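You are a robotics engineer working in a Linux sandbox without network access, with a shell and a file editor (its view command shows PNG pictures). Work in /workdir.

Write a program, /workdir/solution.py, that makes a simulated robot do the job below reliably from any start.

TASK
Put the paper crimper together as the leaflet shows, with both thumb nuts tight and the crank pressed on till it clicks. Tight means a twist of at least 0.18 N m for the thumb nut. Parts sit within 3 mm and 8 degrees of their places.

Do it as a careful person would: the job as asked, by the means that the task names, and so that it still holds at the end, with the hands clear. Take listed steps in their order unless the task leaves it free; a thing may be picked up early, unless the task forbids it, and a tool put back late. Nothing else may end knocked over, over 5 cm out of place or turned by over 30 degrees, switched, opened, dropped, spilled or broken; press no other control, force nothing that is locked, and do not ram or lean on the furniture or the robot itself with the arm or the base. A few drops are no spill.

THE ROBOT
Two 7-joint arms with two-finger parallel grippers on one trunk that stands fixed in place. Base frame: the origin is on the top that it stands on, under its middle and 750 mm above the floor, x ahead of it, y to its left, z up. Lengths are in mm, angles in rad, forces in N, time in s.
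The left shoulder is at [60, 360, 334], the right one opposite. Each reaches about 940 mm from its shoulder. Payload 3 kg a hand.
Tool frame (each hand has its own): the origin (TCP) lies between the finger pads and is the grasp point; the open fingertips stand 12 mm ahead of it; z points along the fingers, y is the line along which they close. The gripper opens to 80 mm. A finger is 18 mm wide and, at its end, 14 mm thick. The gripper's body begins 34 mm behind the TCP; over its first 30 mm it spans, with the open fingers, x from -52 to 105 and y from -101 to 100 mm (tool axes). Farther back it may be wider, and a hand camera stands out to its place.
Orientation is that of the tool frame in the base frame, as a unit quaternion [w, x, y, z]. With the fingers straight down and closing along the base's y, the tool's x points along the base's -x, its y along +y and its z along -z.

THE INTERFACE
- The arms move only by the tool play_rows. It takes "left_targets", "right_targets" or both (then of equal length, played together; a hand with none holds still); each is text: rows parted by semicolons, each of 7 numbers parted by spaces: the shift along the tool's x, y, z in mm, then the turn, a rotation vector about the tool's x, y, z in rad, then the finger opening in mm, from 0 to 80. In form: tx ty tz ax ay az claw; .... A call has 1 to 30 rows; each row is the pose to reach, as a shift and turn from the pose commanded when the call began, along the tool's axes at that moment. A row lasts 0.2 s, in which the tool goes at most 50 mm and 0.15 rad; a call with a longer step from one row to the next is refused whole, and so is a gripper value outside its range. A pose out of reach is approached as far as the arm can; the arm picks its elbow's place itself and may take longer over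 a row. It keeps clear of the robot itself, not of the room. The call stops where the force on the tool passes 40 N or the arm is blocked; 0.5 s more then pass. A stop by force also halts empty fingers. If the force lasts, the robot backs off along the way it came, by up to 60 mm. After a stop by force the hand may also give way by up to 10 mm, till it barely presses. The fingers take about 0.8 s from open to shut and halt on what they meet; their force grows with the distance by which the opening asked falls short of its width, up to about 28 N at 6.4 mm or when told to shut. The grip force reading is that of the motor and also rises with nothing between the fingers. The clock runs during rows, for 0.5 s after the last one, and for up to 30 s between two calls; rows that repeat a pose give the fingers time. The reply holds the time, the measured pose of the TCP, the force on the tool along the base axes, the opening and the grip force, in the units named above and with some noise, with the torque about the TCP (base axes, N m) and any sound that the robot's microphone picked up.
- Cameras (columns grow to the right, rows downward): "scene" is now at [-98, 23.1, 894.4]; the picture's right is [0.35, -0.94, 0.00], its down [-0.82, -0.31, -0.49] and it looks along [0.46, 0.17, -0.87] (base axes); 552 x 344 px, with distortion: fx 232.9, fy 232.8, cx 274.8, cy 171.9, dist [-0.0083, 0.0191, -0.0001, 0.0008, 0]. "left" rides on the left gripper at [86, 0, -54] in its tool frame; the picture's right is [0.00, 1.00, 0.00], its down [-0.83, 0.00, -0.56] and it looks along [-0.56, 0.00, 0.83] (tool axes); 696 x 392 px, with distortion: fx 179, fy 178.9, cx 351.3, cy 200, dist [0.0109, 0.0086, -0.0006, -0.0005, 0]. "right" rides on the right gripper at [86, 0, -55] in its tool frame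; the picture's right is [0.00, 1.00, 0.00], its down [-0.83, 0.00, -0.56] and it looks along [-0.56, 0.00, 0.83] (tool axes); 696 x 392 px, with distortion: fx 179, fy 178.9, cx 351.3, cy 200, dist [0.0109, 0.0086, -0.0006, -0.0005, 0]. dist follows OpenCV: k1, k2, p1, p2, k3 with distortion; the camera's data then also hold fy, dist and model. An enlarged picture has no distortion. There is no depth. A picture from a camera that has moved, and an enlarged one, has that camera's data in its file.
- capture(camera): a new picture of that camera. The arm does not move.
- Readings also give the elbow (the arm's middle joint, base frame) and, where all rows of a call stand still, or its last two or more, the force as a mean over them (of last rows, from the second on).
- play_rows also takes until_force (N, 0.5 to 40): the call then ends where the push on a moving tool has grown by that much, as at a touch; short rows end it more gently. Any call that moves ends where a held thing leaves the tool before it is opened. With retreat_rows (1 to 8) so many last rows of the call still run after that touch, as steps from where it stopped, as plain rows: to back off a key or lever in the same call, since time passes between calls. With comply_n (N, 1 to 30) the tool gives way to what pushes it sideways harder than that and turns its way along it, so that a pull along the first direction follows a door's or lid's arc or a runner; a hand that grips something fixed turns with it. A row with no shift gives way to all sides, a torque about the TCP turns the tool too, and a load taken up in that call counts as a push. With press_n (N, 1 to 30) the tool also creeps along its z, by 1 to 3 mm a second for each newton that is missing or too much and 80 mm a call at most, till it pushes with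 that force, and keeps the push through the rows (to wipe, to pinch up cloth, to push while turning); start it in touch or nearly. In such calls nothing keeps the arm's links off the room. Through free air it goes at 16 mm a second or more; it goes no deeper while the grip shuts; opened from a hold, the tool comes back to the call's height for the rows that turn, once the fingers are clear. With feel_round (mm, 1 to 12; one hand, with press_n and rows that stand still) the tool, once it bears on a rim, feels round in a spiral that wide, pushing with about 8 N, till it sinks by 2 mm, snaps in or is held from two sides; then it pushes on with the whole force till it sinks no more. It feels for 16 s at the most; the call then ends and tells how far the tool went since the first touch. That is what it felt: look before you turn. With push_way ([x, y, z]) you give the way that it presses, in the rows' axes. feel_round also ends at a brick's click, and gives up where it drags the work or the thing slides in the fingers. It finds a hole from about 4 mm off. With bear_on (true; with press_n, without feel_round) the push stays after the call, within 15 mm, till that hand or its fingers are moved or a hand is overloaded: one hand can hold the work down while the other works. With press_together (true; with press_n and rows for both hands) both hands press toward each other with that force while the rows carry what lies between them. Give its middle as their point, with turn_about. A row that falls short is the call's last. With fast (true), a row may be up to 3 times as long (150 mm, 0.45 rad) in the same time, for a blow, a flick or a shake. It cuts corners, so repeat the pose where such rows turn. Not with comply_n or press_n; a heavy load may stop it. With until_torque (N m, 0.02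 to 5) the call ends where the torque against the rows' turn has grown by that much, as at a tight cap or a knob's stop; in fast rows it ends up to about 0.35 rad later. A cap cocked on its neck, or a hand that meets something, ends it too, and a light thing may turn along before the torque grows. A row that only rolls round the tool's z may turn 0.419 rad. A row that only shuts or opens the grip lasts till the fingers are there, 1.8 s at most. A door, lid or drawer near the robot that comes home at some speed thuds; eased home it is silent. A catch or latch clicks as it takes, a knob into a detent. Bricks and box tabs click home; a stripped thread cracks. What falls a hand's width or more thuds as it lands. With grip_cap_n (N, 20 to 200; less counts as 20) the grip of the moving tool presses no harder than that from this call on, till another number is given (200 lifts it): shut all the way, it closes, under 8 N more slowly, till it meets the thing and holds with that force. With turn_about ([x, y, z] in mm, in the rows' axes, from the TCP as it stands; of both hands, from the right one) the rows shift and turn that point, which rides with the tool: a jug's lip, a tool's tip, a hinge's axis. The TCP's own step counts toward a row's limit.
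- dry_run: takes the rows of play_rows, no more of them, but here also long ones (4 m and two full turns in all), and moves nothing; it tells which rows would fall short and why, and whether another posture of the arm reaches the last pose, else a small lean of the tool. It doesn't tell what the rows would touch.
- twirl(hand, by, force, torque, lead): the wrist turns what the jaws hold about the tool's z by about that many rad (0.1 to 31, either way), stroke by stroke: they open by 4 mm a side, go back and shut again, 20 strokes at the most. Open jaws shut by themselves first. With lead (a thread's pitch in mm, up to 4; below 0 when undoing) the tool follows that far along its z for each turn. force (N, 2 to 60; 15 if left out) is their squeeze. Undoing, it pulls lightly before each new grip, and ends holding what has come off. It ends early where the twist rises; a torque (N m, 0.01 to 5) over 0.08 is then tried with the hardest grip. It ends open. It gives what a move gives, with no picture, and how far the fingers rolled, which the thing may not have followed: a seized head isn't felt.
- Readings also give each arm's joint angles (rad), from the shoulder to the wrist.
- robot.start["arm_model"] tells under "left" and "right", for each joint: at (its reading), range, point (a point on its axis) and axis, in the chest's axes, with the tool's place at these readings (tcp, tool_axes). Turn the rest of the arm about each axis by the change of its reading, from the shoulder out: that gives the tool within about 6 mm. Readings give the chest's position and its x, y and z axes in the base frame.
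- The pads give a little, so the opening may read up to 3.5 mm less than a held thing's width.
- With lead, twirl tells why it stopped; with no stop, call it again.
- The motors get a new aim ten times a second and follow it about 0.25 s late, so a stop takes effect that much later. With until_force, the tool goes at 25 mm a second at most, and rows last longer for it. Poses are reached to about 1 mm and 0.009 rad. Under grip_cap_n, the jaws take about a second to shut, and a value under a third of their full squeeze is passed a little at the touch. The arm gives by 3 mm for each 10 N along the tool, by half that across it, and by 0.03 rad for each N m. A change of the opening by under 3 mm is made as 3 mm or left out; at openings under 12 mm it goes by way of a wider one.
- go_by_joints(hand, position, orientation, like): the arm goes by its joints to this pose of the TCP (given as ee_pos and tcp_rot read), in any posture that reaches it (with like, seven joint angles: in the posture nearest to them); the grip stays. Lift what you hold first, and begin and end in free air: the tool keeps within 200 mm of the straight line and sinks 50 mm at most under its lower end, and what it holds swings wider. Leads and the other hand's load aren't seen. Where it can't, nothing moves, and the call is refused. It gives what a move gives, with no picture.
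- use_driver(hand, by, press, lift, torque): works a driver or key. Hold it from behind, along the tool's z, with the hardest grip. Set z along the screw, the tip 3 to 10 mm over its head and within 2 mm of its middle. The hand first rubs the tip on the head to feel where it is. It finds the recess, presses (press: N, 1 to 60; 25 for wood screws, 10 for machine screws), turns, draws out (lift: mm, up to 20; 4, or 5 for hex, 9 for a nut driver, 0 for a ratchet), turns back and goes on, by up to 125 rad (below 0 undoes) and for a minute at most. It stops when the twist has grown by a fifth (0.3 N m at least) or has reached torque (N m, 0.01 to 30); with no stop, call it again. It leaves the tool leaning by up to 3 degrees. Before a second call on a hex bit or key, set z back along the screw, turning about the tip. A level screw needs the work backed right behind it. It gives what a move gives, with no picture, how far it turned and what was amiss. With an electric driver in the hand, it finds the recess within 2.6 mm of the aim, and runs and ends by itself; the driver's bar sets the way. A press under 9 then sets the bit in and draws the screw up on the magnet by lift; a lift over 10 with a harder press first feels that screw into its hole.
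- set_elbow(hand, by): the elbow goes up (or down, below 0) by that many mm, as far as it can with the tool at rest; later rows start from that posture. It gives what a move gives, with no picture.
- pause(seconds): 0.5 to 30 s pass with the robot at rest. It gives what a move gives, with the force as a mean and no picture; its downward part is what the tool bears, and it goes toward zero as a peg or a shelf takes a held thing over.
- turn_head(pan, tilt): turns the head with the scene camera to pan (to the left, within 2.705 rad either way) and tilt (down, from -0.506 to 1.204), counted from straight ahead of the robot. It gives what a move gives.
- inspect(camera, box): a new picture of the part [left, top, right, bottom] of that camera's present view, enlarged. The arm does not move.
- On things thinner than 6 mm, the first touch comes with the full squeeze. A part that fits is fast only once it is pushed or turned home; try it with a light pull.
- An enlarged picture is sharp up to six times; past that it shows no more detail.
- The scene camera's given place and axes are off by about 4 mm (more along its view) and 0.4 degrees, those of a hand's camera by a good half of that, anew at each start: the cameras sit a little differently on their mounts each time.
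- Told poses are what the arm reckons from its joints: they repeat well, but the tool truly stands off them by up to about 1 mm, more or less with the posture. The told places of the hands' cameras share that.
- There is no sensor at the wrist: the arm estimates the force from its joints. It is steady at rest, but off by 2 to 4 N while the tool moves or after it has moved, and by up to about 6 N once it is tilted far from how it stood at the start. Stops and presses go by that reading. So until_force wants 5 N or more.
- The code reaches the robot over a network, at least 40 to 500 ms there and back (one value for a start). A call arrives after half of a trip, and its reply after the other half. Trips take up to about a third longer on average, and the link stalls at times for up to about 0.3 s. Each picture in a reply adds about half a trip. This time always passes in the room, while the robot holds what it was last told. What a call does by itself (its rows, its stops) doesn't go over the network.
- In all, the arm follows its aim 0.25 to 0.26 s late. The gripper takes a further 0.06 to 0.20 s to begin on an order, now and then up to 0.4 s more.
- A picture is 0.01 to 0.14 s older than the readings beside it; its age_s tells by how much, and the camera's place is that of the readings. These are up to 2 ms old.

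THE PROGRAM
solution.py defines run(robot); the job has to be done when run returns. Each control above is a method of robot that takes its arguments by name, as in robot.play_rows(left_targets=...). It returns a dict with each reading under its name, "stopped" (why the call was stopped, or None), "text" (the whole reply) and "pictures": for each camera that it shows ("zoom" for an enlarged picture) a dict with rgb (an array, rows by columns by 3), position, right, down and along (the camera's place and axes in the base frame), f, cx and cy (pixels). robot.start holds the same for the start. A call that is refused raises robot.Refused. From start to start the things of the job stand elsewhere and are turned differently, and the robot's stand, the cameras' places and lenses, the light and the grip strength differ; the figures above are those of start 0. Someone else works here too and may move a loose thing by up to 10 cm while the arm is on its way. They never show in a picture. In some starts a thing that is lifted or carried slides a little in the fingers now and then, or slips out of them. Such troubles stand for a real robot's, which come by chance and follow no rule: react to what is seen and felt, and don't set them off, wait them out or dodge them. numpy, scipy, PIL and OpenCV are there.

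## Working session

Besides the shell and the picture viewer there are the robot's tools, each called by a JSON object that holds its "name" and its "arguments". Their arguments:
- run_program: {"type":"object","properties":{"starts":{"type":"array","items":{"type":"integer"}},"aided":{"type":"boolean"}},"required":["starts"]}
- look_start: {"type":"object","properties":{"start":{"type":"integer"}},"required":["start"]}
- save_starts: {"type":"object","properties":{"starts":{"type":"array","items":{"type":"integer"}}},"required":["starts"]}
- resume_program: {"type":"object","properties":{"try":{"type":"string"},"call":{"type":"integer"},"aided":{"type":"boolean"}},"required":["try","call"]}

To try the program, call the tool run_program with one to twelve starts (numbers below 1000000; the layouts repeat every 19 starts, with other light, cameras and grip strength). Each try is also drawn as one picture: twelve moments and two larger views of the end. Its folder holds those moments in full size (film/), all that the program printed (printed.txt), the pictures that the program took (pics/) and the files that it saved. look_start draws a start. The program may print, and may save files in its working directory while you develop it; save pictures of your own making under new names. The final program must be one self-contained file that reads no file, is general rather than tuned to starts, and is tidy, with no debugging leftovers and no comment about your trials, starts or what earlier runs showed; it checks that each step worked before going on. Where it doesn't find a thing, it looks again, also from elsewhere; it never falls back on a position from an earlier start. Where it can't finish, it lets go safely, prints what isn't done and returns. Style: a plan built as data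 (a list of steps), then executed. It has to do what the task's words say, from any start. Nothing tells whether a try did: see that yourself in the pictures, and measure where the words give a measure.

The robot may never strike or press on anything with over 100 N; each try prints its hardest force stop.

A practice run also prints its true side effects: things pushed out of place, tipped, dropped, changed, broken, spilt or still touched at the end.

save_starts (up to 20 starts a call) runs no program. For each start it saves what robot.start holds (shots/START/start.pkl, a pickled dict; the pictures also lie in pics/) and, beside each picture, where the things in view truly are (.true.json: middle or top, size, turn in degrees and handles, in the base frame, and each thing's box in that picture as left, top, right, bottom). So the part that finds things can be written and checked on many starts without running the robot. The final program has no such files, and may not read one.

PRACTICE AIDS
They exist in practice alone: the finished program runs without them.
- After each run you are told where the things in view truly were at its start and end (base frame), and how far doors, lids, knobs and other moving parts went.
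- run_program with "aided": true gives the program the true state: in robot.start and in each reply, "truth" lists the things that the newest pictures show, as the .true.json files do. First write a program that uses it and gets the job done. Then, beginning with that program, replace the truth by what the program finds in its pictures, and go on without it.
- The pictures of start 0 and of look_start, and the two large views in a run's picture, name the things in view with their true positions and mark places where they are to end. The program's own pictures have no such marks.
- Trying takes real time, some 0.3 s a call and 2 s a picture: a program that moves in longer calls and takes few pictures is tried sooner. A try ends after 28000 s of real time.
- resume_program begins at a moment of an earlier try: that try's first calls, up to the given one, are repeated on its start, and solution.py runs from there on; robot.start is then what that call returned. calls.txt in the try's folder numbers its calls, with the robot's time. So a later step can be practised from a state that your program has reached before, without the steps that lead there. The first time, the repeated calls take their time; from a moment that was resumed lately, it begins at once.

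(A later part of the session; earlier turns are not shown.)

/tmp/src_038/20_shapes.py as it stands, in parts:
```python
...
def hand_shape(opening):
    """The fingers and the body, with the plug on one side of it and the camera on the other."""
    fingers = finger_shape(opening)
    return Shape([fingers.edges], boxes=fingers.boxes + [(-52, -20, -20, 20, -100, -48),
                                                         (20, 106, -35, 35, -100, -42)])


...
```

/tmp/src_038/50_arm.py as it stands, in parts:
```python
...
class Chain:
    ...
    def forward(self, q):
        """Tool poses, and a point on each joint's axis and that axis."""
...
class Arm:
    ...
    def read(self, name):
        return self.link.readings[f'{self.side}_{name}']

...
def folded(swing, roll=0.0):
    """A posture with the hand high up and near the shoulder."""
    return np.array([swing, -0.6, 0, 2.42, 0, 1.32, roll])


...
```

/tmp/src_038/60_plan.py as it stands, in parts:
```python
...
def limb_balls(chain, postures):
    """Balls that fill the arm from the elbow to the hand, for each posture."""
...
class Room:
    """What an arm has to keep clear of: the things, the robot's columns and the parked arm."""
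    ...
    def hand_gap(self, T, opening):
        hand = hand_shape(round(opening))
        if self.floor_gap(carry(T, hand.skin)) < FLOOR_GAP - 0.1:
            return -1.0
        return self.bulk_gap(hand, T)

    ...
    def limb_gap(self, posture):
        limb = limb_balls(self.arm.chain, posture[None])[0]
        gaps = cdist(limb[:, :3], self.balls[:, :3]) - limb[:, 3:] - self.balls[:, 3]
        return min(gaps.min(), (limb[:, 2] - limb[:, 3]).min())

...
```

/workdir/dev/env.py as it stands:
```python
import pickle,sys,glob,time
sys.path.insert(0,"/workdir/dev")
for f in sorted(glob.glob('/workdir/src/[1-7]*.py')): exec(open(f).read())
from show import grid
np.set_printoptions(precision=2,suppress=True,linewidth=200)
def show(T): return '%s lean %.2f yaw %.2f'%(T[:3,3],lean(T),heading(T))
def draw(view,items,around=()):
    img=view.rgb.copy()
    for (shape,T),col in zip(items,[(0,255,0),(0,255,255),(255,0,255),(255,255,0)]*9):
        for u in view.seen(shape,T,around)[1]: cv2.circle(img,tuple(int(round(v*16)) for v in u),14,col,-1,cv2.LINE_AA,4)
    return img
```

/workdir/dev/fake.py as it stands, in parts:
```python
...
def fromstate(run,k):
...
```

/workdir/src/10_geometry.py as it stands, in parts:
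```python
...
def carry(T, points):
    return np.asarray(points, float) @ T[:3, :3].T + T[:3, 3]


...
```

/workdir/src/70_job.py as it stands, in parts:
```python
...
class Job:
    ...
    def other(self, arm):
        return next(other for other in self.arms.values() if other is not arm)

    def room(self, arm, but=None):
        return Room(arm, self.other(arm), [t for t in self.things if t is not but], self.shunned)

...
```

```bash
cd /workdir && sed -n '/STEP 7/,$p' runs/040_start10/trace.txt | cut -c1-250 | head -120
```

```text
STEP 7 bridge over the posts and shafts call 224 t 332.5
 GRASP bridge ('right', 'grip', [0], 'w', 28, 'cant', 0, 'cost 1.9', 'direct', True, '[306.25 316.69  32.3 ]', '[ 0.02 -0.   -1.  ]') 0.6s
   225 t336 go_b like=[-0.2, -0.6, 0.0, 2.42, 0.0, 1.32, -0.12] positio=[423.08, 434.49, 418.24] -> l [422.8, 434.8, 418.3] F [0.9, 0.4, -0.9] Tz -0.16 w 25.2 
   226 t338 go_b like=[-0.9, -0.6, 0.0, 2.42, 0.0, 1.32, 0.0] positio=[290.55, 650.13, 418.24] -> l [290.4, 650.6, 418.2] F [-0.9, 0.4, -0.3] Tz -0.11 w 25.2 
   227 t342 go_b like=[-2.55, -0.2, 0.0, 2.15, 0.0, 1.6, 0.0] positio=[-275.03, 585.33, 368.11] -> l [-275.9, 585.2, 368.2] F [1.2, 0.9, -0.7] Tz -0.09 w 25.2 
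   228 t346 go_b like=[-0.6, -0.6, 0.0, 2.42, 0.0, 1.32, 0.0] positio=[365.78, -569.26, 420.26] -> r [366.0, -569.4, 420.0] F [0.9, -0.7, -1.6] Tz -0.03 w 26.2 
   229 t347 play right_t=2 rows ..0 0 0 0 0 0 70 -> r [366.1, -569.6, 420.0] F [0.2, -0.7, -1.9] Tz -0.03 w 70.3 
   230 t351 go_b like=[1.23, 0.63, -0.0, 1.44, 0.0, 1.07, 0.7] positio=[300.0, 316.65, 220.39] -> r [299.5, 316.7, 219.9] F [-1.3, 0.2, -1.7] Tz -0.02 w 70.3 
   231 t352 go_b like=[1.22, 0.77, -0.0, 1.47, 0.0, 0.9, 0.7] positio=[306.46, 316.65, 122.2] -> r [306.3, 316.5, 122.9] F [0.1, 1.5, -3.0] Tz 0.15 w 70.3 
   232 t354 play right_t=3 rows ..0 0 0 0 0 -1.22 70 -> r [309.5, 314.3, 123.1] F [-0.8, 0.4, -0.9] Tz -0.15 w 70.3 ['stopped in row 3 (right hand): the force on the tool passed its limit at 40 N (the readings are from after the stop); the commanded 
   234 t356 play right_t=8 rows ..-2.2 3.15 0.89 -0 0.01 1 70 -> r [306.9, 316.1, 122.3] F [-0.1, -1.1, -3.2] Tz 0.01 w 70.3 
 LOCATE o030_bridge False [306.54 316.63  17.81] lean 1.2 yaw 92.7 moved [0. 0. 0.] sup 0.03 mid [306.5 316.6  21.8] TRUE [273.0, 334.0, 22.0] yaw -96.0 tilt 0  8.5s
 SETBACK the bridge is not where it was seen
   236 t368 go_b like=[-0.25, -1.09, 0.24, 2.66, 0.21, 1.56, 0.48] positio=[300.0, -330.0, 420.39] -> r [300.5, -330.2, 420.1] F [0.4, 1.3, 0.1] Tz -0.03 w 70.3 
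   237 t371 go_b like=[-0.9, -0.6, 0.0, 2.42, 0.0, 1.32, 0.0] positio=[290.29, -650.27, 420.26] -> r [290.9, -649.7, 420.4] F [1.2, 0.1, 1.0] Tz -0.01 w 70.3 
   238 t375 go_b like=[-2.55, -0.2, 0.0, 2.15, 0.0, 1.6, 0.0] positio=[-275.28, -585.21, 370.14] -> r [-275.4, -585.1, 370.4] F [0.2, 0.2, -2.2] Tz -0.12 w 70.3 
   239 t376 turn pan=0.0 tilt=1.15 -> r [-275.4, -585.2, 370.4] F [0.2, 0.4, -2.3] Tz -0.12 w 70.3 
   240 capture 
 STOCK o031_survey missing ['leaflet', 'roller board', 'bridge']
      base [268.58  97.8   -0.66] lean 0.1 yaw -88.0 mid [268.6  97.8  37.1] TRUE [269.0, 99.0, 38.0] yaw -88.0 tilt 0
      fittings board [ 263.63 -116.96    0.08] lean 0.3 yaw -90.2 
      crank [ 231.15 -113.73   15.43] lean 89.8 yaw 12.5 mid [ 253.  -133.4   15. ] TRUE [255.0, -132.0, 15.0] yaw 12.0 tilt 90
      thumb nut [ 263.03 -183.55    9.77] lean 25.6 yaw 176.8 mid [ 260.2 -182.4   16.1] TRUE [262.0, -180.0, 13.0] yaw -73.0 tilt 0
      thumb nut [ 168.1  -198.47    9.57] lean 22.3 yaw 136.1 mid [ 165.9 -196.9   16.1] TRUE [168.0, -195.0, 13.0] yaw 57.0 tilt 0
      idler roller [267.81 119.11  16.2 ] lean 0.1 yaw 40.4 mid [267.8 119.1  40.3] TRUE [268.0, 120.0, 41.0] yaw -62.0 tilt 0
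      drive roller [269.32  76.53  16.19] lean 0.1 yaw 2.0 mid [269.3  76.6  47.8] TRUE [270.0, 78.0, 49.0] yaw 157.0 tilt 0
      sleeve [266.27 162.78  14.76] lean 0.1 yaw 77.0 mid [266.3 162.8  34.3] TRUE [267.0, 163.0, 36.0] yaw -69.0 tilt 0
      sleeve [270.87  32.86  14.52] lean 0.1 yaw -73.0 mid [270.9  32.9  34. ] TRUE [271.0, 35.0, 36.0] yaw 129.0 tilt 0
 CHAOS unseen crank [ 253.01 -133.42   14.96]
   247 t384 go_b like=[-0.6, -0.6, 0.0, 2.42, 0.0, 1.32, 0.0] positio=[366.01, 569.09, 418.24] -> l [366.6, 568.7, 418.4] F [-1.0, 1.8, -0.8] Tz 0.02 w 25.2 
   248 t388 go_b like=[1.11, -0.25, -0.0, 2.46, -0.0, 0.93, -2.03] positio=[260.0, -40.0, 288.34] -> l [259.3, -39.7, 287.8] F [0.2, 0.7, -0.2] Tz -0.11 w 25.2 
 STOCK o032_survey missing ['leaflet']
      base [268.58  97.8   -0.66] lean 0.1 yaw -88.0 mid [268.6  97.8  37.1] TRUE [269.0, 99.0, 38.0] yaw -88.0 tilt 0
      fittings board [ 263.63 -116.96    0.08] lean 0.3 yaw -90.2 mid [ 263.6 -116.9   12.1] TRUE [265.0, -115.0, 12.0] yaw -90.0 tilt 0
      thumb nut [ 263.03 -183.55    9.77] lean 25.6 yaw 176.8 mid [ 260.2 -182.4   16.1] TRUE [262.0, -180.0, 13.0] yaw -73.0 tilt 0
      thumb nut [ 168.1  -198.47    9.57] lean 22.3 yaw 136.1 mid [ 165.9 -196.9   16.1] TRUE [168.0, -195.0, 13.0] yaw 57.0 tilt 0
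      roller board [230.02 335.87  -0.04] lean 0.4 yaw -95.5 
      bridge [270.91 315.5   17.88] lean 1.7 yaw 83.8 mid [271.  315.6  21.9] TRUE [273.0, 334.0, 22.0] yaw -96.0 tilt 0
      crank [ 231.12 -114.25   12.74] lean 84.1 yaw 13.9 mid [ 253.5 -133.3   14.9] TRUE [255.0, -132.0, 15.0] yaw 12.0 tilt 90
      idler roller [267.81 119.11  16.2 ] lean 0.1 yaw 40.4 mid [267.8 119.1  40.3] TRUE [268.0, 120.0, 41.0] yaw -62.0 tilt 0
      drive roller [269.32  76.53  16.19] lean 0.1 yaw 2.0 mid [269.3  76.6  47.8] TRUE [270.0, 78.0, 49.0] yaw 157.0 tilt 0
      sleeve [266.27 162.78  14.76] lean 0.1 yaw 77.0 mid [266.3 162.8  34.3] TRUE [267.0, 163.0, 36.0] yaw -69.0 tilt 0
      sleeve [270.87  32.86  14.52] lean 0.1 yaw -73.0 mid [270.9  32.9  34. ] TRUE [271.0, 35.0, 36.0] yaw 129.0 tilt 0
   255 t394 go_b like=[-0.9, -0.6, 0.0, 2.42, 0.0, 1.32, 0.0] positio=[290.55, 650.13, 418.24] -> l [290.2, 649.9, 418.3] F [0.2, 0.5, -0.5] Tz -0.09 w 25.2 
   256 t398 go_b like=[-2.55, -0.2, 0.0, 2.15, 0.0, 1.6, 0.0] positio=[-275.03, 585.33, 368.11] -> l [-275.5, 585.2, 368.0] F [-0.1, 1.1, -1.1] Tz -0.07 w 25.2 
   257 t402 go_b like=[-0.6, -0.6, 0.0, 2.42, 0.0, 1.32, 0.0] positio=[365.78, -569.26, 420.26] -> r [366.1, -569.5, 420.6] F [1.1, 1.0, -3.0] Tz -0.02 w 70.3 
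   258 t405 go_b like=[1.11, -0.25, -0.0, 2.46, -0.0, 0.93, -2.03] positio=[260.0, 40.0, 290.39] -> r [260.2, 40.1, 290.1] F [-0.1, 0.1, 0.4] Tz 0.11 w 70.3 
 STOCK o033_survey missing ['leaflet']
      base [268.58  97.8   -0.66] lean 0.1 yaw -88.0 mid [268.6  97.8  37.1] TRUE [269.0, 99.0, 38.0] yaw -88.0 tilt 0
      fittings board [ 263.63 -116.96    0.08] lean 0.3 yaw -90.2 mid [ 263.6 -116.9   12.1] TRUE [265.0, -115.0, 12.0] yaw -90.0 tilt 0
      thumb nut [ 263.03 -183.55    9.77] lean 25.6 yaw 176.8 mid [ 260.2 -182.4   16.1] TRUE [262.0, -180.0, 13.0] yaw -73.0 tilt 0
      thumb nut [ 168.1  -198.47    9.57] lean 22.3 yaw 136.1 mid [ 165.9 -196.9   16.1] TRUE [168.0, -195.0, 13.0] yaw 57.0 tilt 0
      roller board [230.02 335.87  -0.04] lean 0.4 yaw -95.5 mid [230.  335.9  11. ] TRUE [230.0, 338.0, 11.0] yaw -95.0 tilt 0
      bridge [270.91 315.5   17.88] lean 1.7 yaw 83.8 mid [271.  315.6  21.9] TRUE [273.0, 334.0, 22.0] yaw -96.0 tilt 0
      crank [ 231.12 -114.25   12.74] lean 84.1 yaw 13.9 mid [ 253.5 -133.3   14.9] TRUE [255.0, -132.0, 15.0] yaw 12.0 tilt 90
      idler roller [267.81 119.11  16.2 ] lean 0.1 yaw 40.4 mid [267.8 119.1  40.3] TRUE [268.0, 120.0, 41.0] yaw -62.0 tilt 0
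      drive roller [269.32  76.53  16.19] lean 0.1 yaw 2.0 mid [269.3  76.6  47.8] TRUE [270.0, 78.0, 49.0] yaw 157.0 tilt 0
      sleeve [266.27 162.78  14.76] lean 0.1 yaw 77.0 mid [266.3 162.8  34.3] TRUE [267.0, 163.0, 36.0] yaw -69.0 tilt 0
      sleeve [270.87  32.86  14.52] lean 0.1 yaw -73.0 mid [270.9  32.9  34. ] TRUE [271.0, 35.0, 36.0] yaw 129.0 tilt 0
 GRASP bridge ('right', 'grip', [0], 'w', 28, 'cant', 0, 'cost 1.5', 'direct', True, '[271.27 315.75  32.37]', '[-0.02 -0.02 -1.  ]') 0.4s
   265 t410 go_b like=[1.26, 0.73, 0.01, 1.54, -0.01, 0.87, -1.87] positio=[271.01, 315.57, 122.27] -> r [271.3, 315.2, 122.4] F [1.5, -1.6, -0.9] Tz -0.07 w 70.3 
   266 t411 play right_t=3 rows ..0 0 0 0 0 1.22 70 -> r [271.6, 315.1, 122.4] F [2.1, 0.7, -1.9] Tz 0.1 w 70.3 
   268 t412 play right_t=3 rows ..0 0 0 0 0 -1.22 70 -> r [270.3, 315.9, 122.7] F [-0.2, 0.7, -1.5] Tz -0.06 w 70.3 
 LOCATE o034_bridge False [270.91 315.5   17.88] lean 1.7 yaw 83.8 moved [0. 0. 0.] sup 0.11 mid [271.  315.6  21.9] TRUE [273.0, 334.0, 22.0] yaw -96.0 tilt 0  8.3s
 SETBACK the bridge is not where it was seen
   270 t426 go_b like=[-0.9, -0.6, 0.0, 2.42, 0.0, 1.32, 0.0] positio=[290.29, -650.27, 420.26] -> r [290.6, -650.3, 420.6] F [-0.6, -0.2, -1.0] Tz 0.11 w 70.3 
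   271 t429 go_b like=[-2.55, -0.2, 0.0, 2.15, 0.0, 1.6, 0.0] positio=[-275.28, -585.21, 370.14] -> r [-275.3, -585.1, 369.7] F [0.6, -0.9, -1.6] Tz 0.07 w 70.3 
   272 t430 turn pan=0.0 tilt=1.15 -> r [-274.9, -585.4, 369.8] F [0.5, -0.9, -1.7] Tz 0.07 w 70.3 
   273 capture 
 STOCK o035_survey missing ['leaflet', 'bridge']
      base [268.58  97.79  -0.66] lean 0.1 yaw -88.0 mid [268.6  97.8  37.1] TRUE [269.0, 99.0, 38.0] yaw -88.0 tilt 0
      fittings board [ 263.63 -116.95    0.08] lean 0.3 yaw -90.2 
      roller board [229.62 337.4    0.02] lean 0.1 yaw -95.4 
      crank [ 231.16 -113.75   15.38] lean 89.4 yaw 12.4 mid [ 253.  -133.5   15. ] TRUE [255.0, -132.0, 15.0] yaw 12.0 tilt 90
      thumb nut [ 263.03 -183.51    9.77] lean 25.5 yaw 176.9 mid [ 260.2 -182.4   16.1] TRUE [262.0, -180.0, 13.0] yaw -73.0 tilt 0
      thumb nut [ 167.72 -198.83    9.55] lean 21.9 yaw 136.1 mid [ 165.7 -197.1   16.1] TRUE [168.0, -195.0, 13.0] yaw 57.0 tilt 0
      idler roller [267.81 119.1   16.2 ] lean 0.1 yaw 40.4 mid [267.8 119.1  40.3] TRUE [268.0, 120.0, 41.0] yaw -62.0 tilt 0
      drive roller [269.32  76.52  16.19] lean 0.1 yaw 2.0 mid [269.3  76.6  47.8] TRUE [270.0, 78.0, 49.0] yaw 157.0 tilt 0
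      sleeve [266.26 162.77  14.76] lean 0.1 yaw 77.0 mid [266.3 162.8  34.3] TRUE [267.0, 163.0, 36.0] yaw -69.0 tilt 0
      sleeve [270.87  32.85  14.53] lean 0.1 yaw -73.0 mid [270.9  32.9  34. ] TRUE [271.0, 35.0, 36.0] yaw 129.0 tilt 0
 CHAOS unseen thumb nut [ 260.22 -182.37   16.13]
   280 t439 go_b like=[-0.6, -0.6, 0.0, 2.42, 0.0, 1.32, 0.0] positio=[366.01, 569.09, 418.24] -> l [366.1, 569.1, 418.5] F [-0.7, 0.7, -1.0] Tz -0.12 w 25.2 
   281 t442 go_b like=[1.11, -0.25, -0.0, 2.46, -0.0, 0.93, -2.03] positio=[260.0, -40.0, 288.34] -> l [260.1, -39.7, 288.4] F [-0.8, 1.5, 0.7] Tz -0.07 w 25.2 
 STOCK o036_survey missing ['leaflet']
      base [268.58  97.79  -0.66] lean 0.1 yaw -88.0 mid [268.6  97.8  37.1] TRUE [269.0, 99.0, 38.0] yaw -88.0 tilt 0
      fittings board [ 263.63 -116.95    0.08] lean 0.3 yaw -90.2 mid [ 263.6 -116.9   12.1] TRUE [265.0, -115.0, 12.0] yaw -90.0 tilt 0
      roller board [229.62 337.4    0.02] lean 0.1 yaw -95.4 
      crank [ 231.16 -113.75   15.38] lean 89.4 yaw 12.4 mid [ 253.  -133.5   15. ] TRUE [255.0, -132.0, 15.0] yaw 12.0 tilt 90
      thumb nut [ 167.72 -198.83    9.55] lean 21.9 yaw 136.1 mid [ 165.7 -197.1   16.1] TRUE [168.0, -195.0, 13.0] yaw 57.0 tilt 0
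      bridge [271.55 318.36  17.93] lean 1.5 yaw 83.0 mid [271.6 318.3  21.9] TRUE [273.0, 334.0, 22.0] yaw -96.0 tilt 0
      thumb nut [ 261.98 -181.48    5.33] lean 3.9 yaw -0.1 mid [ 261.6 -181.8   12.4] TRUE [262.0, -180.0, 13.0] yaw -73.0 tilt 0
      idler roller [267.81 119.1   16.2 ] lean 0.1 yaw 40.4 mid [267.8 119.1  40.3] TRUE [268.0, 120.0, 41.0] yaw -62.0 tilt 0
      drive roller [269.32  76.52  16.19] lean 0.1 yaw 2.0 mid [269.3  76.6  47.8] TRUE [270.0, 78.0, 49.0] yaw 157.0 tilt 0
      sleeve [266.26 162.77  14.76] lean 0.1 yaw 77.0 mid [266.3 162.8  34.3] TRUE [267.0, 163.0, 36.0] yaw -69.0 tilt 0
      sleeve [270.87  32.85  14.53] lean 0.1 yaw -73.0 mid [270.9  32.9  34. ] TRUE [271.0, 35.0, 36.0] yaw 129.0 tilt 0
   288 t448 go_b like=[-0.9, -0.6, 0.0, 2.42, 0.0, 1.32, 0.0] positio=[290.55, 650.13, 418.24] -> l [290.5, 650.3, 418.0] F [0.1, 0.8, -0.5] Tz 0.01 w 25.2 
   289 t451 go_b like=[-2.55, -0.2, 0.0, 2.15, 0.0, 1.6, 0.0] positio=[-275.03, 585.33, 368.11] -> l [-275.5, 585.5, 368.4] F [1.1, 0.9, -1.0] Tz -0.03 w 25.2 
   290 t455 go_b like=[-0.6, -0.6, 0.0, 2.42, 0.0, 1.32, 0.0] positio=[365.78, -569.26, 420.26] -> r [366.2, -569.6, 420.0] F [-0.8, -1.4, -1.8] Tz 0.06 w 70.3 
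   291 t459 go_b like=[1.11, -0.25, -0.0, 2.46, -0.0, 0.93, -2.03] positio=[260.0, 40.0, 290.39] -> r [260.4, 39.7, 290.3] F [1.8, -0.6, -1.2] Tz 0.13 w 70.3 
 STOCK o037_survey missing ['leaflet']
      base [268.58  97.79  -0.66] lean 0.1 yaw -88.0 mid [268.6  97.8  37.1] TRUE [269.0, 99.0, 38.0] yaw -88.0 tilt 0
      fittings board [ 263.63 -116.95    0.08] lean 0.3 yaw -90.2 mid [ 263.6 -116.9   12.1] TRUE [265.0, -115.0, 12.0] yaw -90.0 tilt 0
      roller board [229.62 337.4    0.02] lean 0.1 yaw -95.4 mid [229.6 337.4  11. ] TRUE [230.0, 338.0, 11.0] yaw -95.0 tilt 0
      crank [ 231.16 -113.75   15.38] lean 89.4 yaw 12.4 mid [ 253.  -133.5   15. ] TRUE [255.0, -132.0, 15.0] yaw 12.0 tilt 90
      thumb nut [ 167.72 -198.83    9.55] lean 21.9 yaw 136.1 mid [ 165.7 -197.1   16.1] TRUE [168.0, -195.0, 13.0] yaw 57.0 tilt 0
      bridge [271.55 318.36  17.93] lean 1.5 yaw 83.0 mid [271.6 318.3  21.9] TRUE [273.0, 334.0, 22.0] yaw -96.0 tilt 0
      thumb nut [ 261.98 -181.48    5.33] lean 3.9 yaw -0.1 mid [ 261.6 -181.8   12.4] TRUE [262.0, -180.0, 13.0] yaw -73.0 tilt 0
      idler roller [267.81 119.1   16.2 ] lean 0.1 yaw 40.4 mid [267.8 119.1  40.3] TRUE [268.0, 120.0, 41.0] yaw -62.0 tilt 0
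      drive roller [269.32  76.52  16.19] lean 0.1 yaw 2.0 mid [269.3  76.6  47.8] TRUE [270.0, 78.0, 49.0] yaw 157.0 tilt 0
      sleeve [266.26 162.77  14.76] lean 0.1 yaw 77.0 mid [266.3 162.8  34.3] TRUE [267.0, 163.0, 36.0] yaw -69.0 tilt 0
      sleeve [270.87  32.85  14.53] lean 0.1 yaw -73.0 mid [270.9  32.9  34. ] TRUE [271.0, 35.0, 36.0] yaw 129.0 tilt 0
 GRASP bridge ('right', 'grip', [0], 'w', 28, 'cant', 0, 'cost 1.5', 'direct', True, '[271.69 318.    32.43]', '[-0.01  0.03 -1.  ]') 0.4s
   298 t463 go_b like=[1.26, 0.74, 0.01, 1.52, -0.01, 0.88, -1.87] positio=[271.59, 318.26, 122.32] -> r [271.9, 318.0, 122.7] F [-0.3, 0.1, -1.9] Tz 0.03 w 70.3 
   299 t465 play right_t=3 rows ..0 0 0 0 0 1.22 70 -> r [272.0, 318.1, 122.4] F [0.3, 0.4, -1.3] Tz 0.02 w 70.3 
   301 t466 play right_t=3 rows ..0 0 0 0 0 -1.22 70 -> r [271.8, 318.4, 122.6] F [0.3, -0.4, -0.9] Tz -0.06 w 70.3 
 LOCATE o038_bridge False [271.55 318.36  17.93] lean 1.5 yaw 83.0 moved [0. 0. 0.] sup 0.06 mid [271.6 318.3  21.9] TRUE [273.0, 334.0, 22.0] yaw -96.0 tilt 0  8.1s
 SETBACK the bridge is not where it was seen
   303 t479 go_b like=[-0.9, -0.6, 0.0, 2.42, 0.0, 1.32, 0.0] positio=[290.29, -650.27, 420.26] -> r [290.1, -650.8, 420.4] F [2.3, -1.3, -2.7] Tz 0.17 w 70.3 
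   304 t482 go_b like=[-2.55, -0.2, 0.0, 2.15, 0.0, 1.6, 0.0] positio=[-275.28, -585.21, 370.14] -> r [-275.5, -584.9, 370.6] F [-0.8, -0.8, -1.3] Tz 0.12 w 70.3 
   305 t483 turn pan=0.0 tilt=1.15 -> r [-275.1, -585.4, 370.6] F [-0.6, -0.7, -1.1] Tz 0.12 w 70.3 
```

View /workdir/runs/040_start10/film.png

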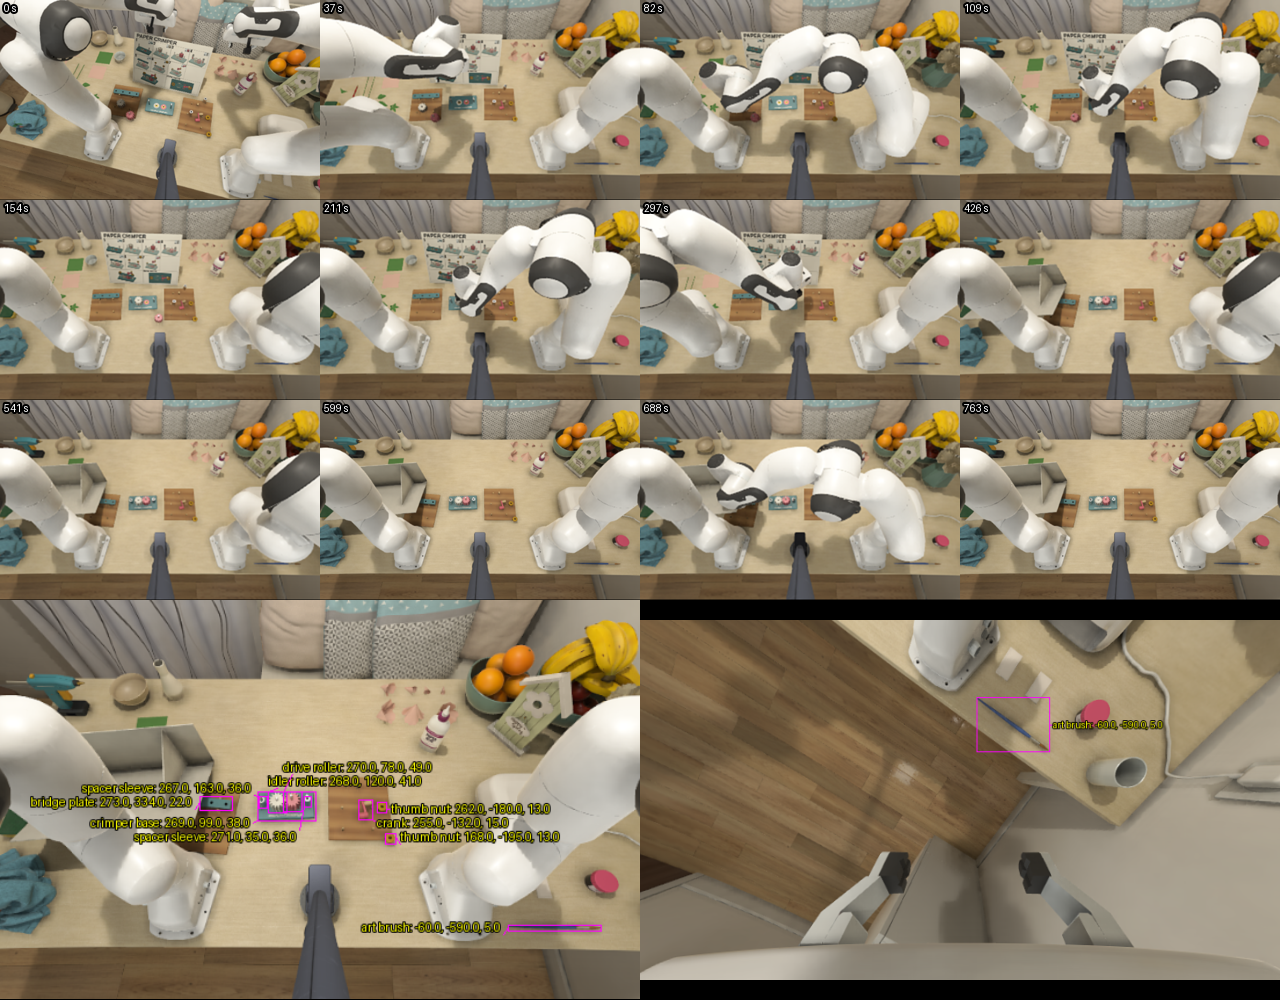

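```bash
cd /workdir && grep -n "STOCK\|leaflet\|STEP\|CHAOS\|SETBACK" runs/040_start10/trace.txt | head -30 | cut -c1-200; sed -n '/STEP 6/,/STEP 7/p' runs/040_start10/trace.txt | cut -c1-220; sed -n '/STEP 7/,$p' runs/040_start10/trace.txt | grep " 232 " ; ls runs/040_start10/film
```

```text
1:STEP 0 find the parts call 0 t 0
10: STOCK o001_survey missing []
12:      leaflet [404.32  97.72   1.84] lean 63.0 yaw -92.3 
23:STEP 1 calibrate the left camera call 14 t 15.5
31:STEP 2 calibrate the right camera call 24 t 33.6
43:STEP 3 idler roller on the white pin call 38 t 57.9
84:STEP 4 drive roller on the pink pin call 74 t 113.4
105: CHAOS hold
106: SETBACK fault: hold
124: STOCK o013_survey missing []
126:      leaflet [398.21  98.93   1.84] lean 63.0 yaw -92.3 
172:STEP 5 first sleeve on its post call 151 t 217.8
208:STEP 6 second sleeve on its post call 186 t 261.3
248:STEP 7 bridge over the posts and shafts call 224 t 332.5
260: SETBACK the bridge is not where it was seen
266: STOCK o031_survey missing ['leaflet', 'roller board', 'bridge']
276: CHAOS unseen crank [ 253.01 -133.42   14.96]
279: STOCK o032_survey missing ['leaflet']
295: STOCK o033_survey missing ['leaflet']
312: SETBACK the bridge is not where it was seen
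317: STOCK o035_survey missing ['leaflet', 'bridge']
328: CHAOS unseen thumb nut [ 260.22 -182.37   16.13]
331: STOCK o036_survey missing ['leaflet']
347: STOCK o037_survey missing ['leaflet']
364: SETBACK the bridge is not where it was seen
369: STOCK o039_survey missing ['leaflet', 'bridge']
380: CHAOS unseen thumb nut [ 260.22 -182.42   16.12]
383: STOCK o040_survey missing ['leaflet']
399: STOCK o041_survey missing ['leaflet']
416: SETBACK the bridge is not where it was seen
STEP 6 second sleeve on its post call 186 t 261.3
 GRASP sleeve ('left', 'grip', [0], 'w', 18, 'cant', 0, 'cost 0.7', 'direct', True, '[262.81 -83.    38.63]', '[-0.04  0.02 -1.  ]') 1.1s
   187 t266 go_b like=[-0.26, -1.09, 0.25, 2.66, 0.21, 1.56, 0.31] positio=[300.0, -330.0, 420.39] -> r [300.2, -330.0, 420.6] F [0.2, 0.5, -2.3] Tz -0.2 w 26.2 
   188 t268 go_b like=[-0.9, -0.6, 0.0, 2.42, 0.0, 1.32, 0.0] positio=[290.29, -650.27, 420.26] -> r [290.4, -651.6, 419.7] F [-0.4, 0.4, -0.5] Tz 0.05 w 26.2 
   189 t271 go_b like=[-2.55, -0.2, 0.0, 2.15, 0.0, 1.6, 0.0] positio=[-275.28, -585.21, 370.14] -> r [-275.4, -585.4, 370.1] F [0.1, -0.4, -1.2] Tz 0.05 w 26.2 
   190 t275 go_b like=[-0.6, -0.6, 0.0, 2.42, 0.0, 1.32, 0.0] positio=[366.01, 569.09, 418.24] -> l [366.2, 568.9, 418.7] F [-0.8, 0.8, -1.5] Tz -0.13 w 69.9 
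   191 t277 go_b like=[-0.24, -0.6, 0.0, 2.42, 0.0, 1.32, 0.03] positio=[420.02, 448.13, 418.24] -> l [420.6, 447.9, 418.2] F [-0.2, 0.8, 1.0] Tz -0.02 w 69.9 
   192 t280 go_b like=[1.14, 0.19, 0.0, 2.45, -0.0, 0.5, 0.1] positio=[262.33, -82.76, 123.49] -> l [261.8, -82.6, 123.1] F [0.0, 1.3, -1.2] Tz -0.09 w 69.9 
   193 t281 play left_ta=3 rows ..0 0 0 0 0 -1.22 70 -> l [262.5, -82.4, 123.4] F [-0.7, 1.9, -0.6] Tz -0.19 w 69.9 
   195 t282 play left_ta=3 rows ..0 0 0 0 0 1.22 70 -> l [262.1, -82.6, 123.2] F [-0.9, 0.9, 0.1] Tz -0.08 w 69.9 
 LOCATE o024_sleeve True [263.43 -81.26   5.33] lean 0.0 yaw -0.0 moved [ 1.8   1.16 -0.33] sup 0.81 mid [263.4 -81.3  24.8] TRUE [264.0, -81.0, 26.0] yaw 134.0 tilt 0  0.1s
 LOCATE o025_crank True [ 231.82 -112.38   14.42] lean 90.2 yaw 12.5 moved [ 0.65  1.38 -0.94] sup 0.73 mid [ 253.7 -132.1   13.9] TRUE [255.0, -132.0, 15.0] yaw 12.0 tilt 90  0.4s
 GRASP sleeve ('left', 'grip', [0], 'w', 18, 'cant', 0, 'cost 0.2', 'direct', True, '[263.43 -81.26  38.33]', '[-0.  0. -1.]') 0.6s
   197 t285 play left_ta=2 rows ..0 0 0 0 0 0 25 -> l [262.2, -82.5, 123.1] F [-1.1, 0.8, -0.4] Tz -0.13 w 25.4 
   198 t286 go_b like=[1.12, 0.17, 0.01, 2.45, -0.0, 0.52, 0.09] positio=[263.43, -81.26, 131.68] -> l [263.9, -81.2, 131.3] F [-0.6, 0.3, -1.0] Tz -0.07 w 25.4 
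 STILL True  sleeve [ 0.07 -0.14 -0.  ] across 0.1 sup 0.90
   200 dry_run 
   201 t287 play left_ta=1 rows ..0 -0 40 0 -0 0 25 -> l [263.6, -81.0, 91.5] F [0.3, 0.5, -1.1] Tz -0.1 w 25.4 
   202 t290 play left_ta=13 rows ..0 0 55 0 0 0 25 until_f=10 -> l [263.5, -81.5, 36.8] F [0.4, 0.4, -0.8] Tz -0.11 w 25.4 
   203 t291 play left_ta=2 rows ..0 0 0 0 0 0 0 -> l [263.5, -81.5, 36.6] F [0.4, 0.4, -0.8] Tz -0.11 w 17.0 
   204 t292 play left_ta=3 rows ..0 0 -20 0 -0 0 0 -> l [263.4, -81.5, 56.5] F [-0.3, 0.6, -1.4] Tz -0.09 w 16.8 
   205 t294 play left_ta=3 rows ..0 0 -74.48 0 -0 0 0 -> l [263.4, -80.7, 131.4] F [-1.1, -0.3, -0.2] Tz -0.12 w 16.8 
   206 t296 go_b like=[0.98, -0.05, 0.02, 2.76, 0.01, 0.44, -0.28] positio=[270.72, 32.3, 131.27] -> l [270.5, 32.3, 131.0] F [-0.7, -0.2, -0.5] Tz -0.16 w 16.8 
   207 t297 play left_ta=3 rows ..0 0 0 0 0 1.22 0 -> l [270.6, 32.4, 130.9] F [-0.8, -0.3, 0.0] Tz -0.06 w 16.8 
   209 t298 play left_ta=3 rows ..0 0 0 0 0 -1.22 0 -> l [270.4, 32.3, 131.3] F [-1.3, 0.0, -0.5] Tz -0.05 w 16.8 
 LOCATE o026_base True [268.11  99.66   0.02] lean 0.0 yaw -88.0 moved [-0.31  2.2   0.02] sup 0.65 mid [268.1  99.7  37.8] TRUE [269.0, 99.0, 38.0] yaw -88.0 tilt 0  0.1s
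 HOLD o027_held shift [ 0.5  -0.65 -1.51] turn [-0.06  0.31  0.  ] sup 0.90 [269.35  32.87 101.55] lean 0.3 yaw -73.6 mid [269.4  32.8 121. ] TRUE [270.0, 32.0, 120.0] yaw 122.0 tilt 0
   212 dry_run 
   213 t300 play left_ta=1 rows ..1.73 1.13 6.51 0 -0.01 -0 0 -> l [271.3, 34.2, 124.5] F [-0.5, 1.4, 0.1] Tz -0.04 w 16.8 
   214 t301 play left_ta=1 rows ..0.05 0.08 17 -0 0 0 0 -> l [271.6, 34.1, 107.5] F [0.0, 1.2, 0.5] Tz -0.09 w 16.8 
   215 t304 play left_ta=9 rows ..0.03 0.05 10 -0 -0 -0 0 until_f=10 -> l [271.5, 34.6, 97.7] F [0.1, 0.9, 0.1] Tz -0.1 w 16.8 
   216 t305 play left_ta=21 rows ..0.16 0.25 52.48 -0 0 -0 0 until_f=10 -> l [271.7, 34.3, 93.6] F [-0.2, 0.5, -1.6] Tz -0.19 w 16.6 ["stopped in row 5 (left hand): the force on the tool changed by as much as was asked; 
   217 t326 play left_ta=2 rows ..0 0 0 0 0 0 0 press_n=9 push_wa=[-0.0, 0.01, 1.0] feel_ro=1 -> l [271.8, 34.6, 46.7] F [-1.8, 0.6, 8.3] Tz -0.1 w 16.4 ['the left tool went since the first touch: [0.4, 0.4, -0.2]']
   218 t328 play left_ta=2 rows ..0 0 0 0 0 0 25.4 -> l [271.8, 34.5, 46.7] F [-1.0, 0.3, -1.0] Tz -0.15 w 25.2 
   219 t329 play left_ta=3 rows ..0 0 -25 0 -0 0 25.4 -> l [271.8, 36.5, 67.9] F [-0.1, 0.4, -1.1] Tz -0.11 w 25.2 
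   220 t330 play left_ta=2 rows ..-0.42 -0.12 -43.39 0 -0 0 25.4 -> l [271.7, 35.6, 111.7] F [-0.9, 0.1, -1.6] Tz -0.08 w 25.2 
   221 t331 play left_ta=3 rows ..0 0 0 0 0 -1.22 25.4 -> l [272.1, 35.8, 111.4] F [-0.3, 0.1, -0.4] Tz -0.21 w 25.2 
   223 t332 play left_ta=3 rows ..0 0 0 0 0 1.22 25.4 -> l [271.9, 35.6, 111.2] F [0.5, 0.1, 0.5] Tz -0.08 w 25.2 
 LOCATE o028_base True [268.48  99.51   0.23] lean 0.0 yaw -88.2 moved [ 0.37 -0.15  0.23] sup 0.73 mid [268.5  99.5  38. ] TRUE [269.0, 99.0, 38.0] yaw -88.0 tilt 0  0.1s
 LOCATE o029_sleeve True [270.91  34.64  15.35] lean 0.0 yaw -73.2 moved [ 0.36  0.09 -0.38] sup 0.81 mid [270.9  34.6  34.9] TRUE [271.0, 35.0, 36.0] yaw 129.0 tilt 0 onbase [64.92  0.36 15.12] lean 0.0 yaw 15.0 0.1s
STEP 7 bridge over the posts and shafts call 224 t 332.5
   232 t354 play right_t=3 rows ..0 0 0 0 0 -1.22 70 -> r [309.5, 314.3, 123.1] F [-0.8, 0.4, -0.9] Tz -0.15 w 70.3 ['stopped in row 3 (right hand): the force on the tool passed its limit at 40 N (the readings are from after the stop); the commanded pose is now the measured one']
00_0s.png
01_37s.png
02_82s.png
03_109s.png
04_154s.png
05_211s.png
06_297s.png
07_426s.png
08_541s.png
09_599s.png
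10_688s.png
11_763s.png
```

```bash
cd /workdir && cat > dev/t45.py <<'EOF'
exec(open('dev/fake.py').read())
job=fromstate('040_start10',7)
arm=job.arms['right']; room=job.room(arm)
lf=next(t for t in job.loose if t.kind=='leaflet'); print(show(lf.pose))
a=folded(-0.6); b=np.array([1.23, 0.63, -0.0, 1.44, 0.0, 1.07, 0.7]); c=np.array([1.22, 0.77, -0.0, 1.47, 0.0, 0.9, 0.7])
lr=Room(arm,job.other(arm),[lf],[])
for q in np.linspace(a,b,21):
    T=arm.chain.forward(q[None])[0][0]
    hs=carry(T,hand_shape(70).skin); lb=limb_balls(arm.chain,q[None])[0]
    print(T[:3,3].round(), T[:3,2].round(2),'hand gap %.0f limb %.0f'%(cdist(hs,lf.skin).min(), (cdist(lb[:,:3],lf.skin)-lb[:,3:]).min()), 'room %.0f %.0f'%(room.hand_gap(T,70),room.limb_gap(q)))
EOF
python3 dev/t45.py; sed -n 225,234p runs/040_start10/calls.txt
```

```text
[398.21  98.93   1.84] lean 63.00 yaw -92.31
[ 366. -569.  420.] [ 0. -0. -1.] hand gap 421 limb 512 room 20 164
[ 400. -550.  421.] [ 0. -0. -1.] hand gap 396 limb 489 room 20 181
[ 434. -526.  421.] [ 0. -0. -1.] hand gap 368 limb 462 room 20 196
[ 465. -497.  420.] [ 0. -0. -1.] hand gap 339 limb 434 room 20 209
[ 495. -464.  418.] [ 0. -0. -1.] hand gap 308 limb 404 room 20 219
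[ 522. -426.  414.] [ 0. -0. -1.] hand gap 276 limb 373 room 20 227
[ 546. -385.  410.] [ 0. -0. -1.] hand gap 244 limb 341 room 20 232
[ 566. -340.  404.] [ 0.  0. -1.] hand gap 213 limb 308 room 20 235
[ 581. -291.  396.] [ 0.  0. -1.] hand gap 179 limb 276 room 20 235
[ 591. -239.  388.] [ 0.  0. -1.] hand gap 145 limb 247 room 20 232
[ 596. -186.  378.] [ 0.  0. -1.] hand gap 119 limb 221 room 20 218
[ 594. -130.  368.] [ 0.  0. -1.] hand gap 105 limb 201 room 20 198
[587. -74. 356.] [ 0.  0. -1.] hand gap 88 limb 187 room 20 184
[573. -17. 343.] [ 0.  0. -1.] hand gap 68 limb 171 room 20 168
[552.  39. 328.] [ 0.  0. -1.] hand gap 49 limb 153 room 20 150
[525.  93. 313.] [ 0.  0. -1.] hand gap 33 limb 137 room 20 134
[492. 146. 297.] [ 0.  0. -1.] hand gap 25 limb 126 room 20 123
[452. 195. 280.] [ 0.  0. -1.] hand gap 51 limb 125 room 20 122
[407. 240. 262.] [ 0.  0. -1.] hand gap 74 limb 139 room 20 104
[356. 281. 243.] [ 0.  0. -1.] hand gap 108 limb 168 room 20 80
[300. 317. 223.] [ 0.  0. -1.] hand gap 146 limb 209 room 20 53
225 336.1 s go_by_joints
226 338.2 s go_by_joints
227 341.6 s go_by_joints
228 345.6 s go_by_joints
229 347.0 s play_rows
230 351.1 s go_by_joints
231 352.1 s go_by_joints
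232 353.5 s play_rows
233 353.6 s inspect
234 355.9 s play_rows
```

```bash
cd /workdir && python3 -c "
import cv2,numpy as np
a=cv2.imread('runs/040_start10/o030_bridge.jpg'); b=cv2.imread('runs/040_start10/o028_base.jpg'); c=cv2.imread('runs/040_start10/film/06_297s.png'); d=cv2.imread('runs/040_start10/film/07_426s.png')
c=cv2.resize(c,(696,434)); d=cv2.resize(d,(696,434))
cv2.imwrite('dev/out.jpg',np.vstack([b,a,np.hstack([c,d])]))"
```

```text
(no output)
```

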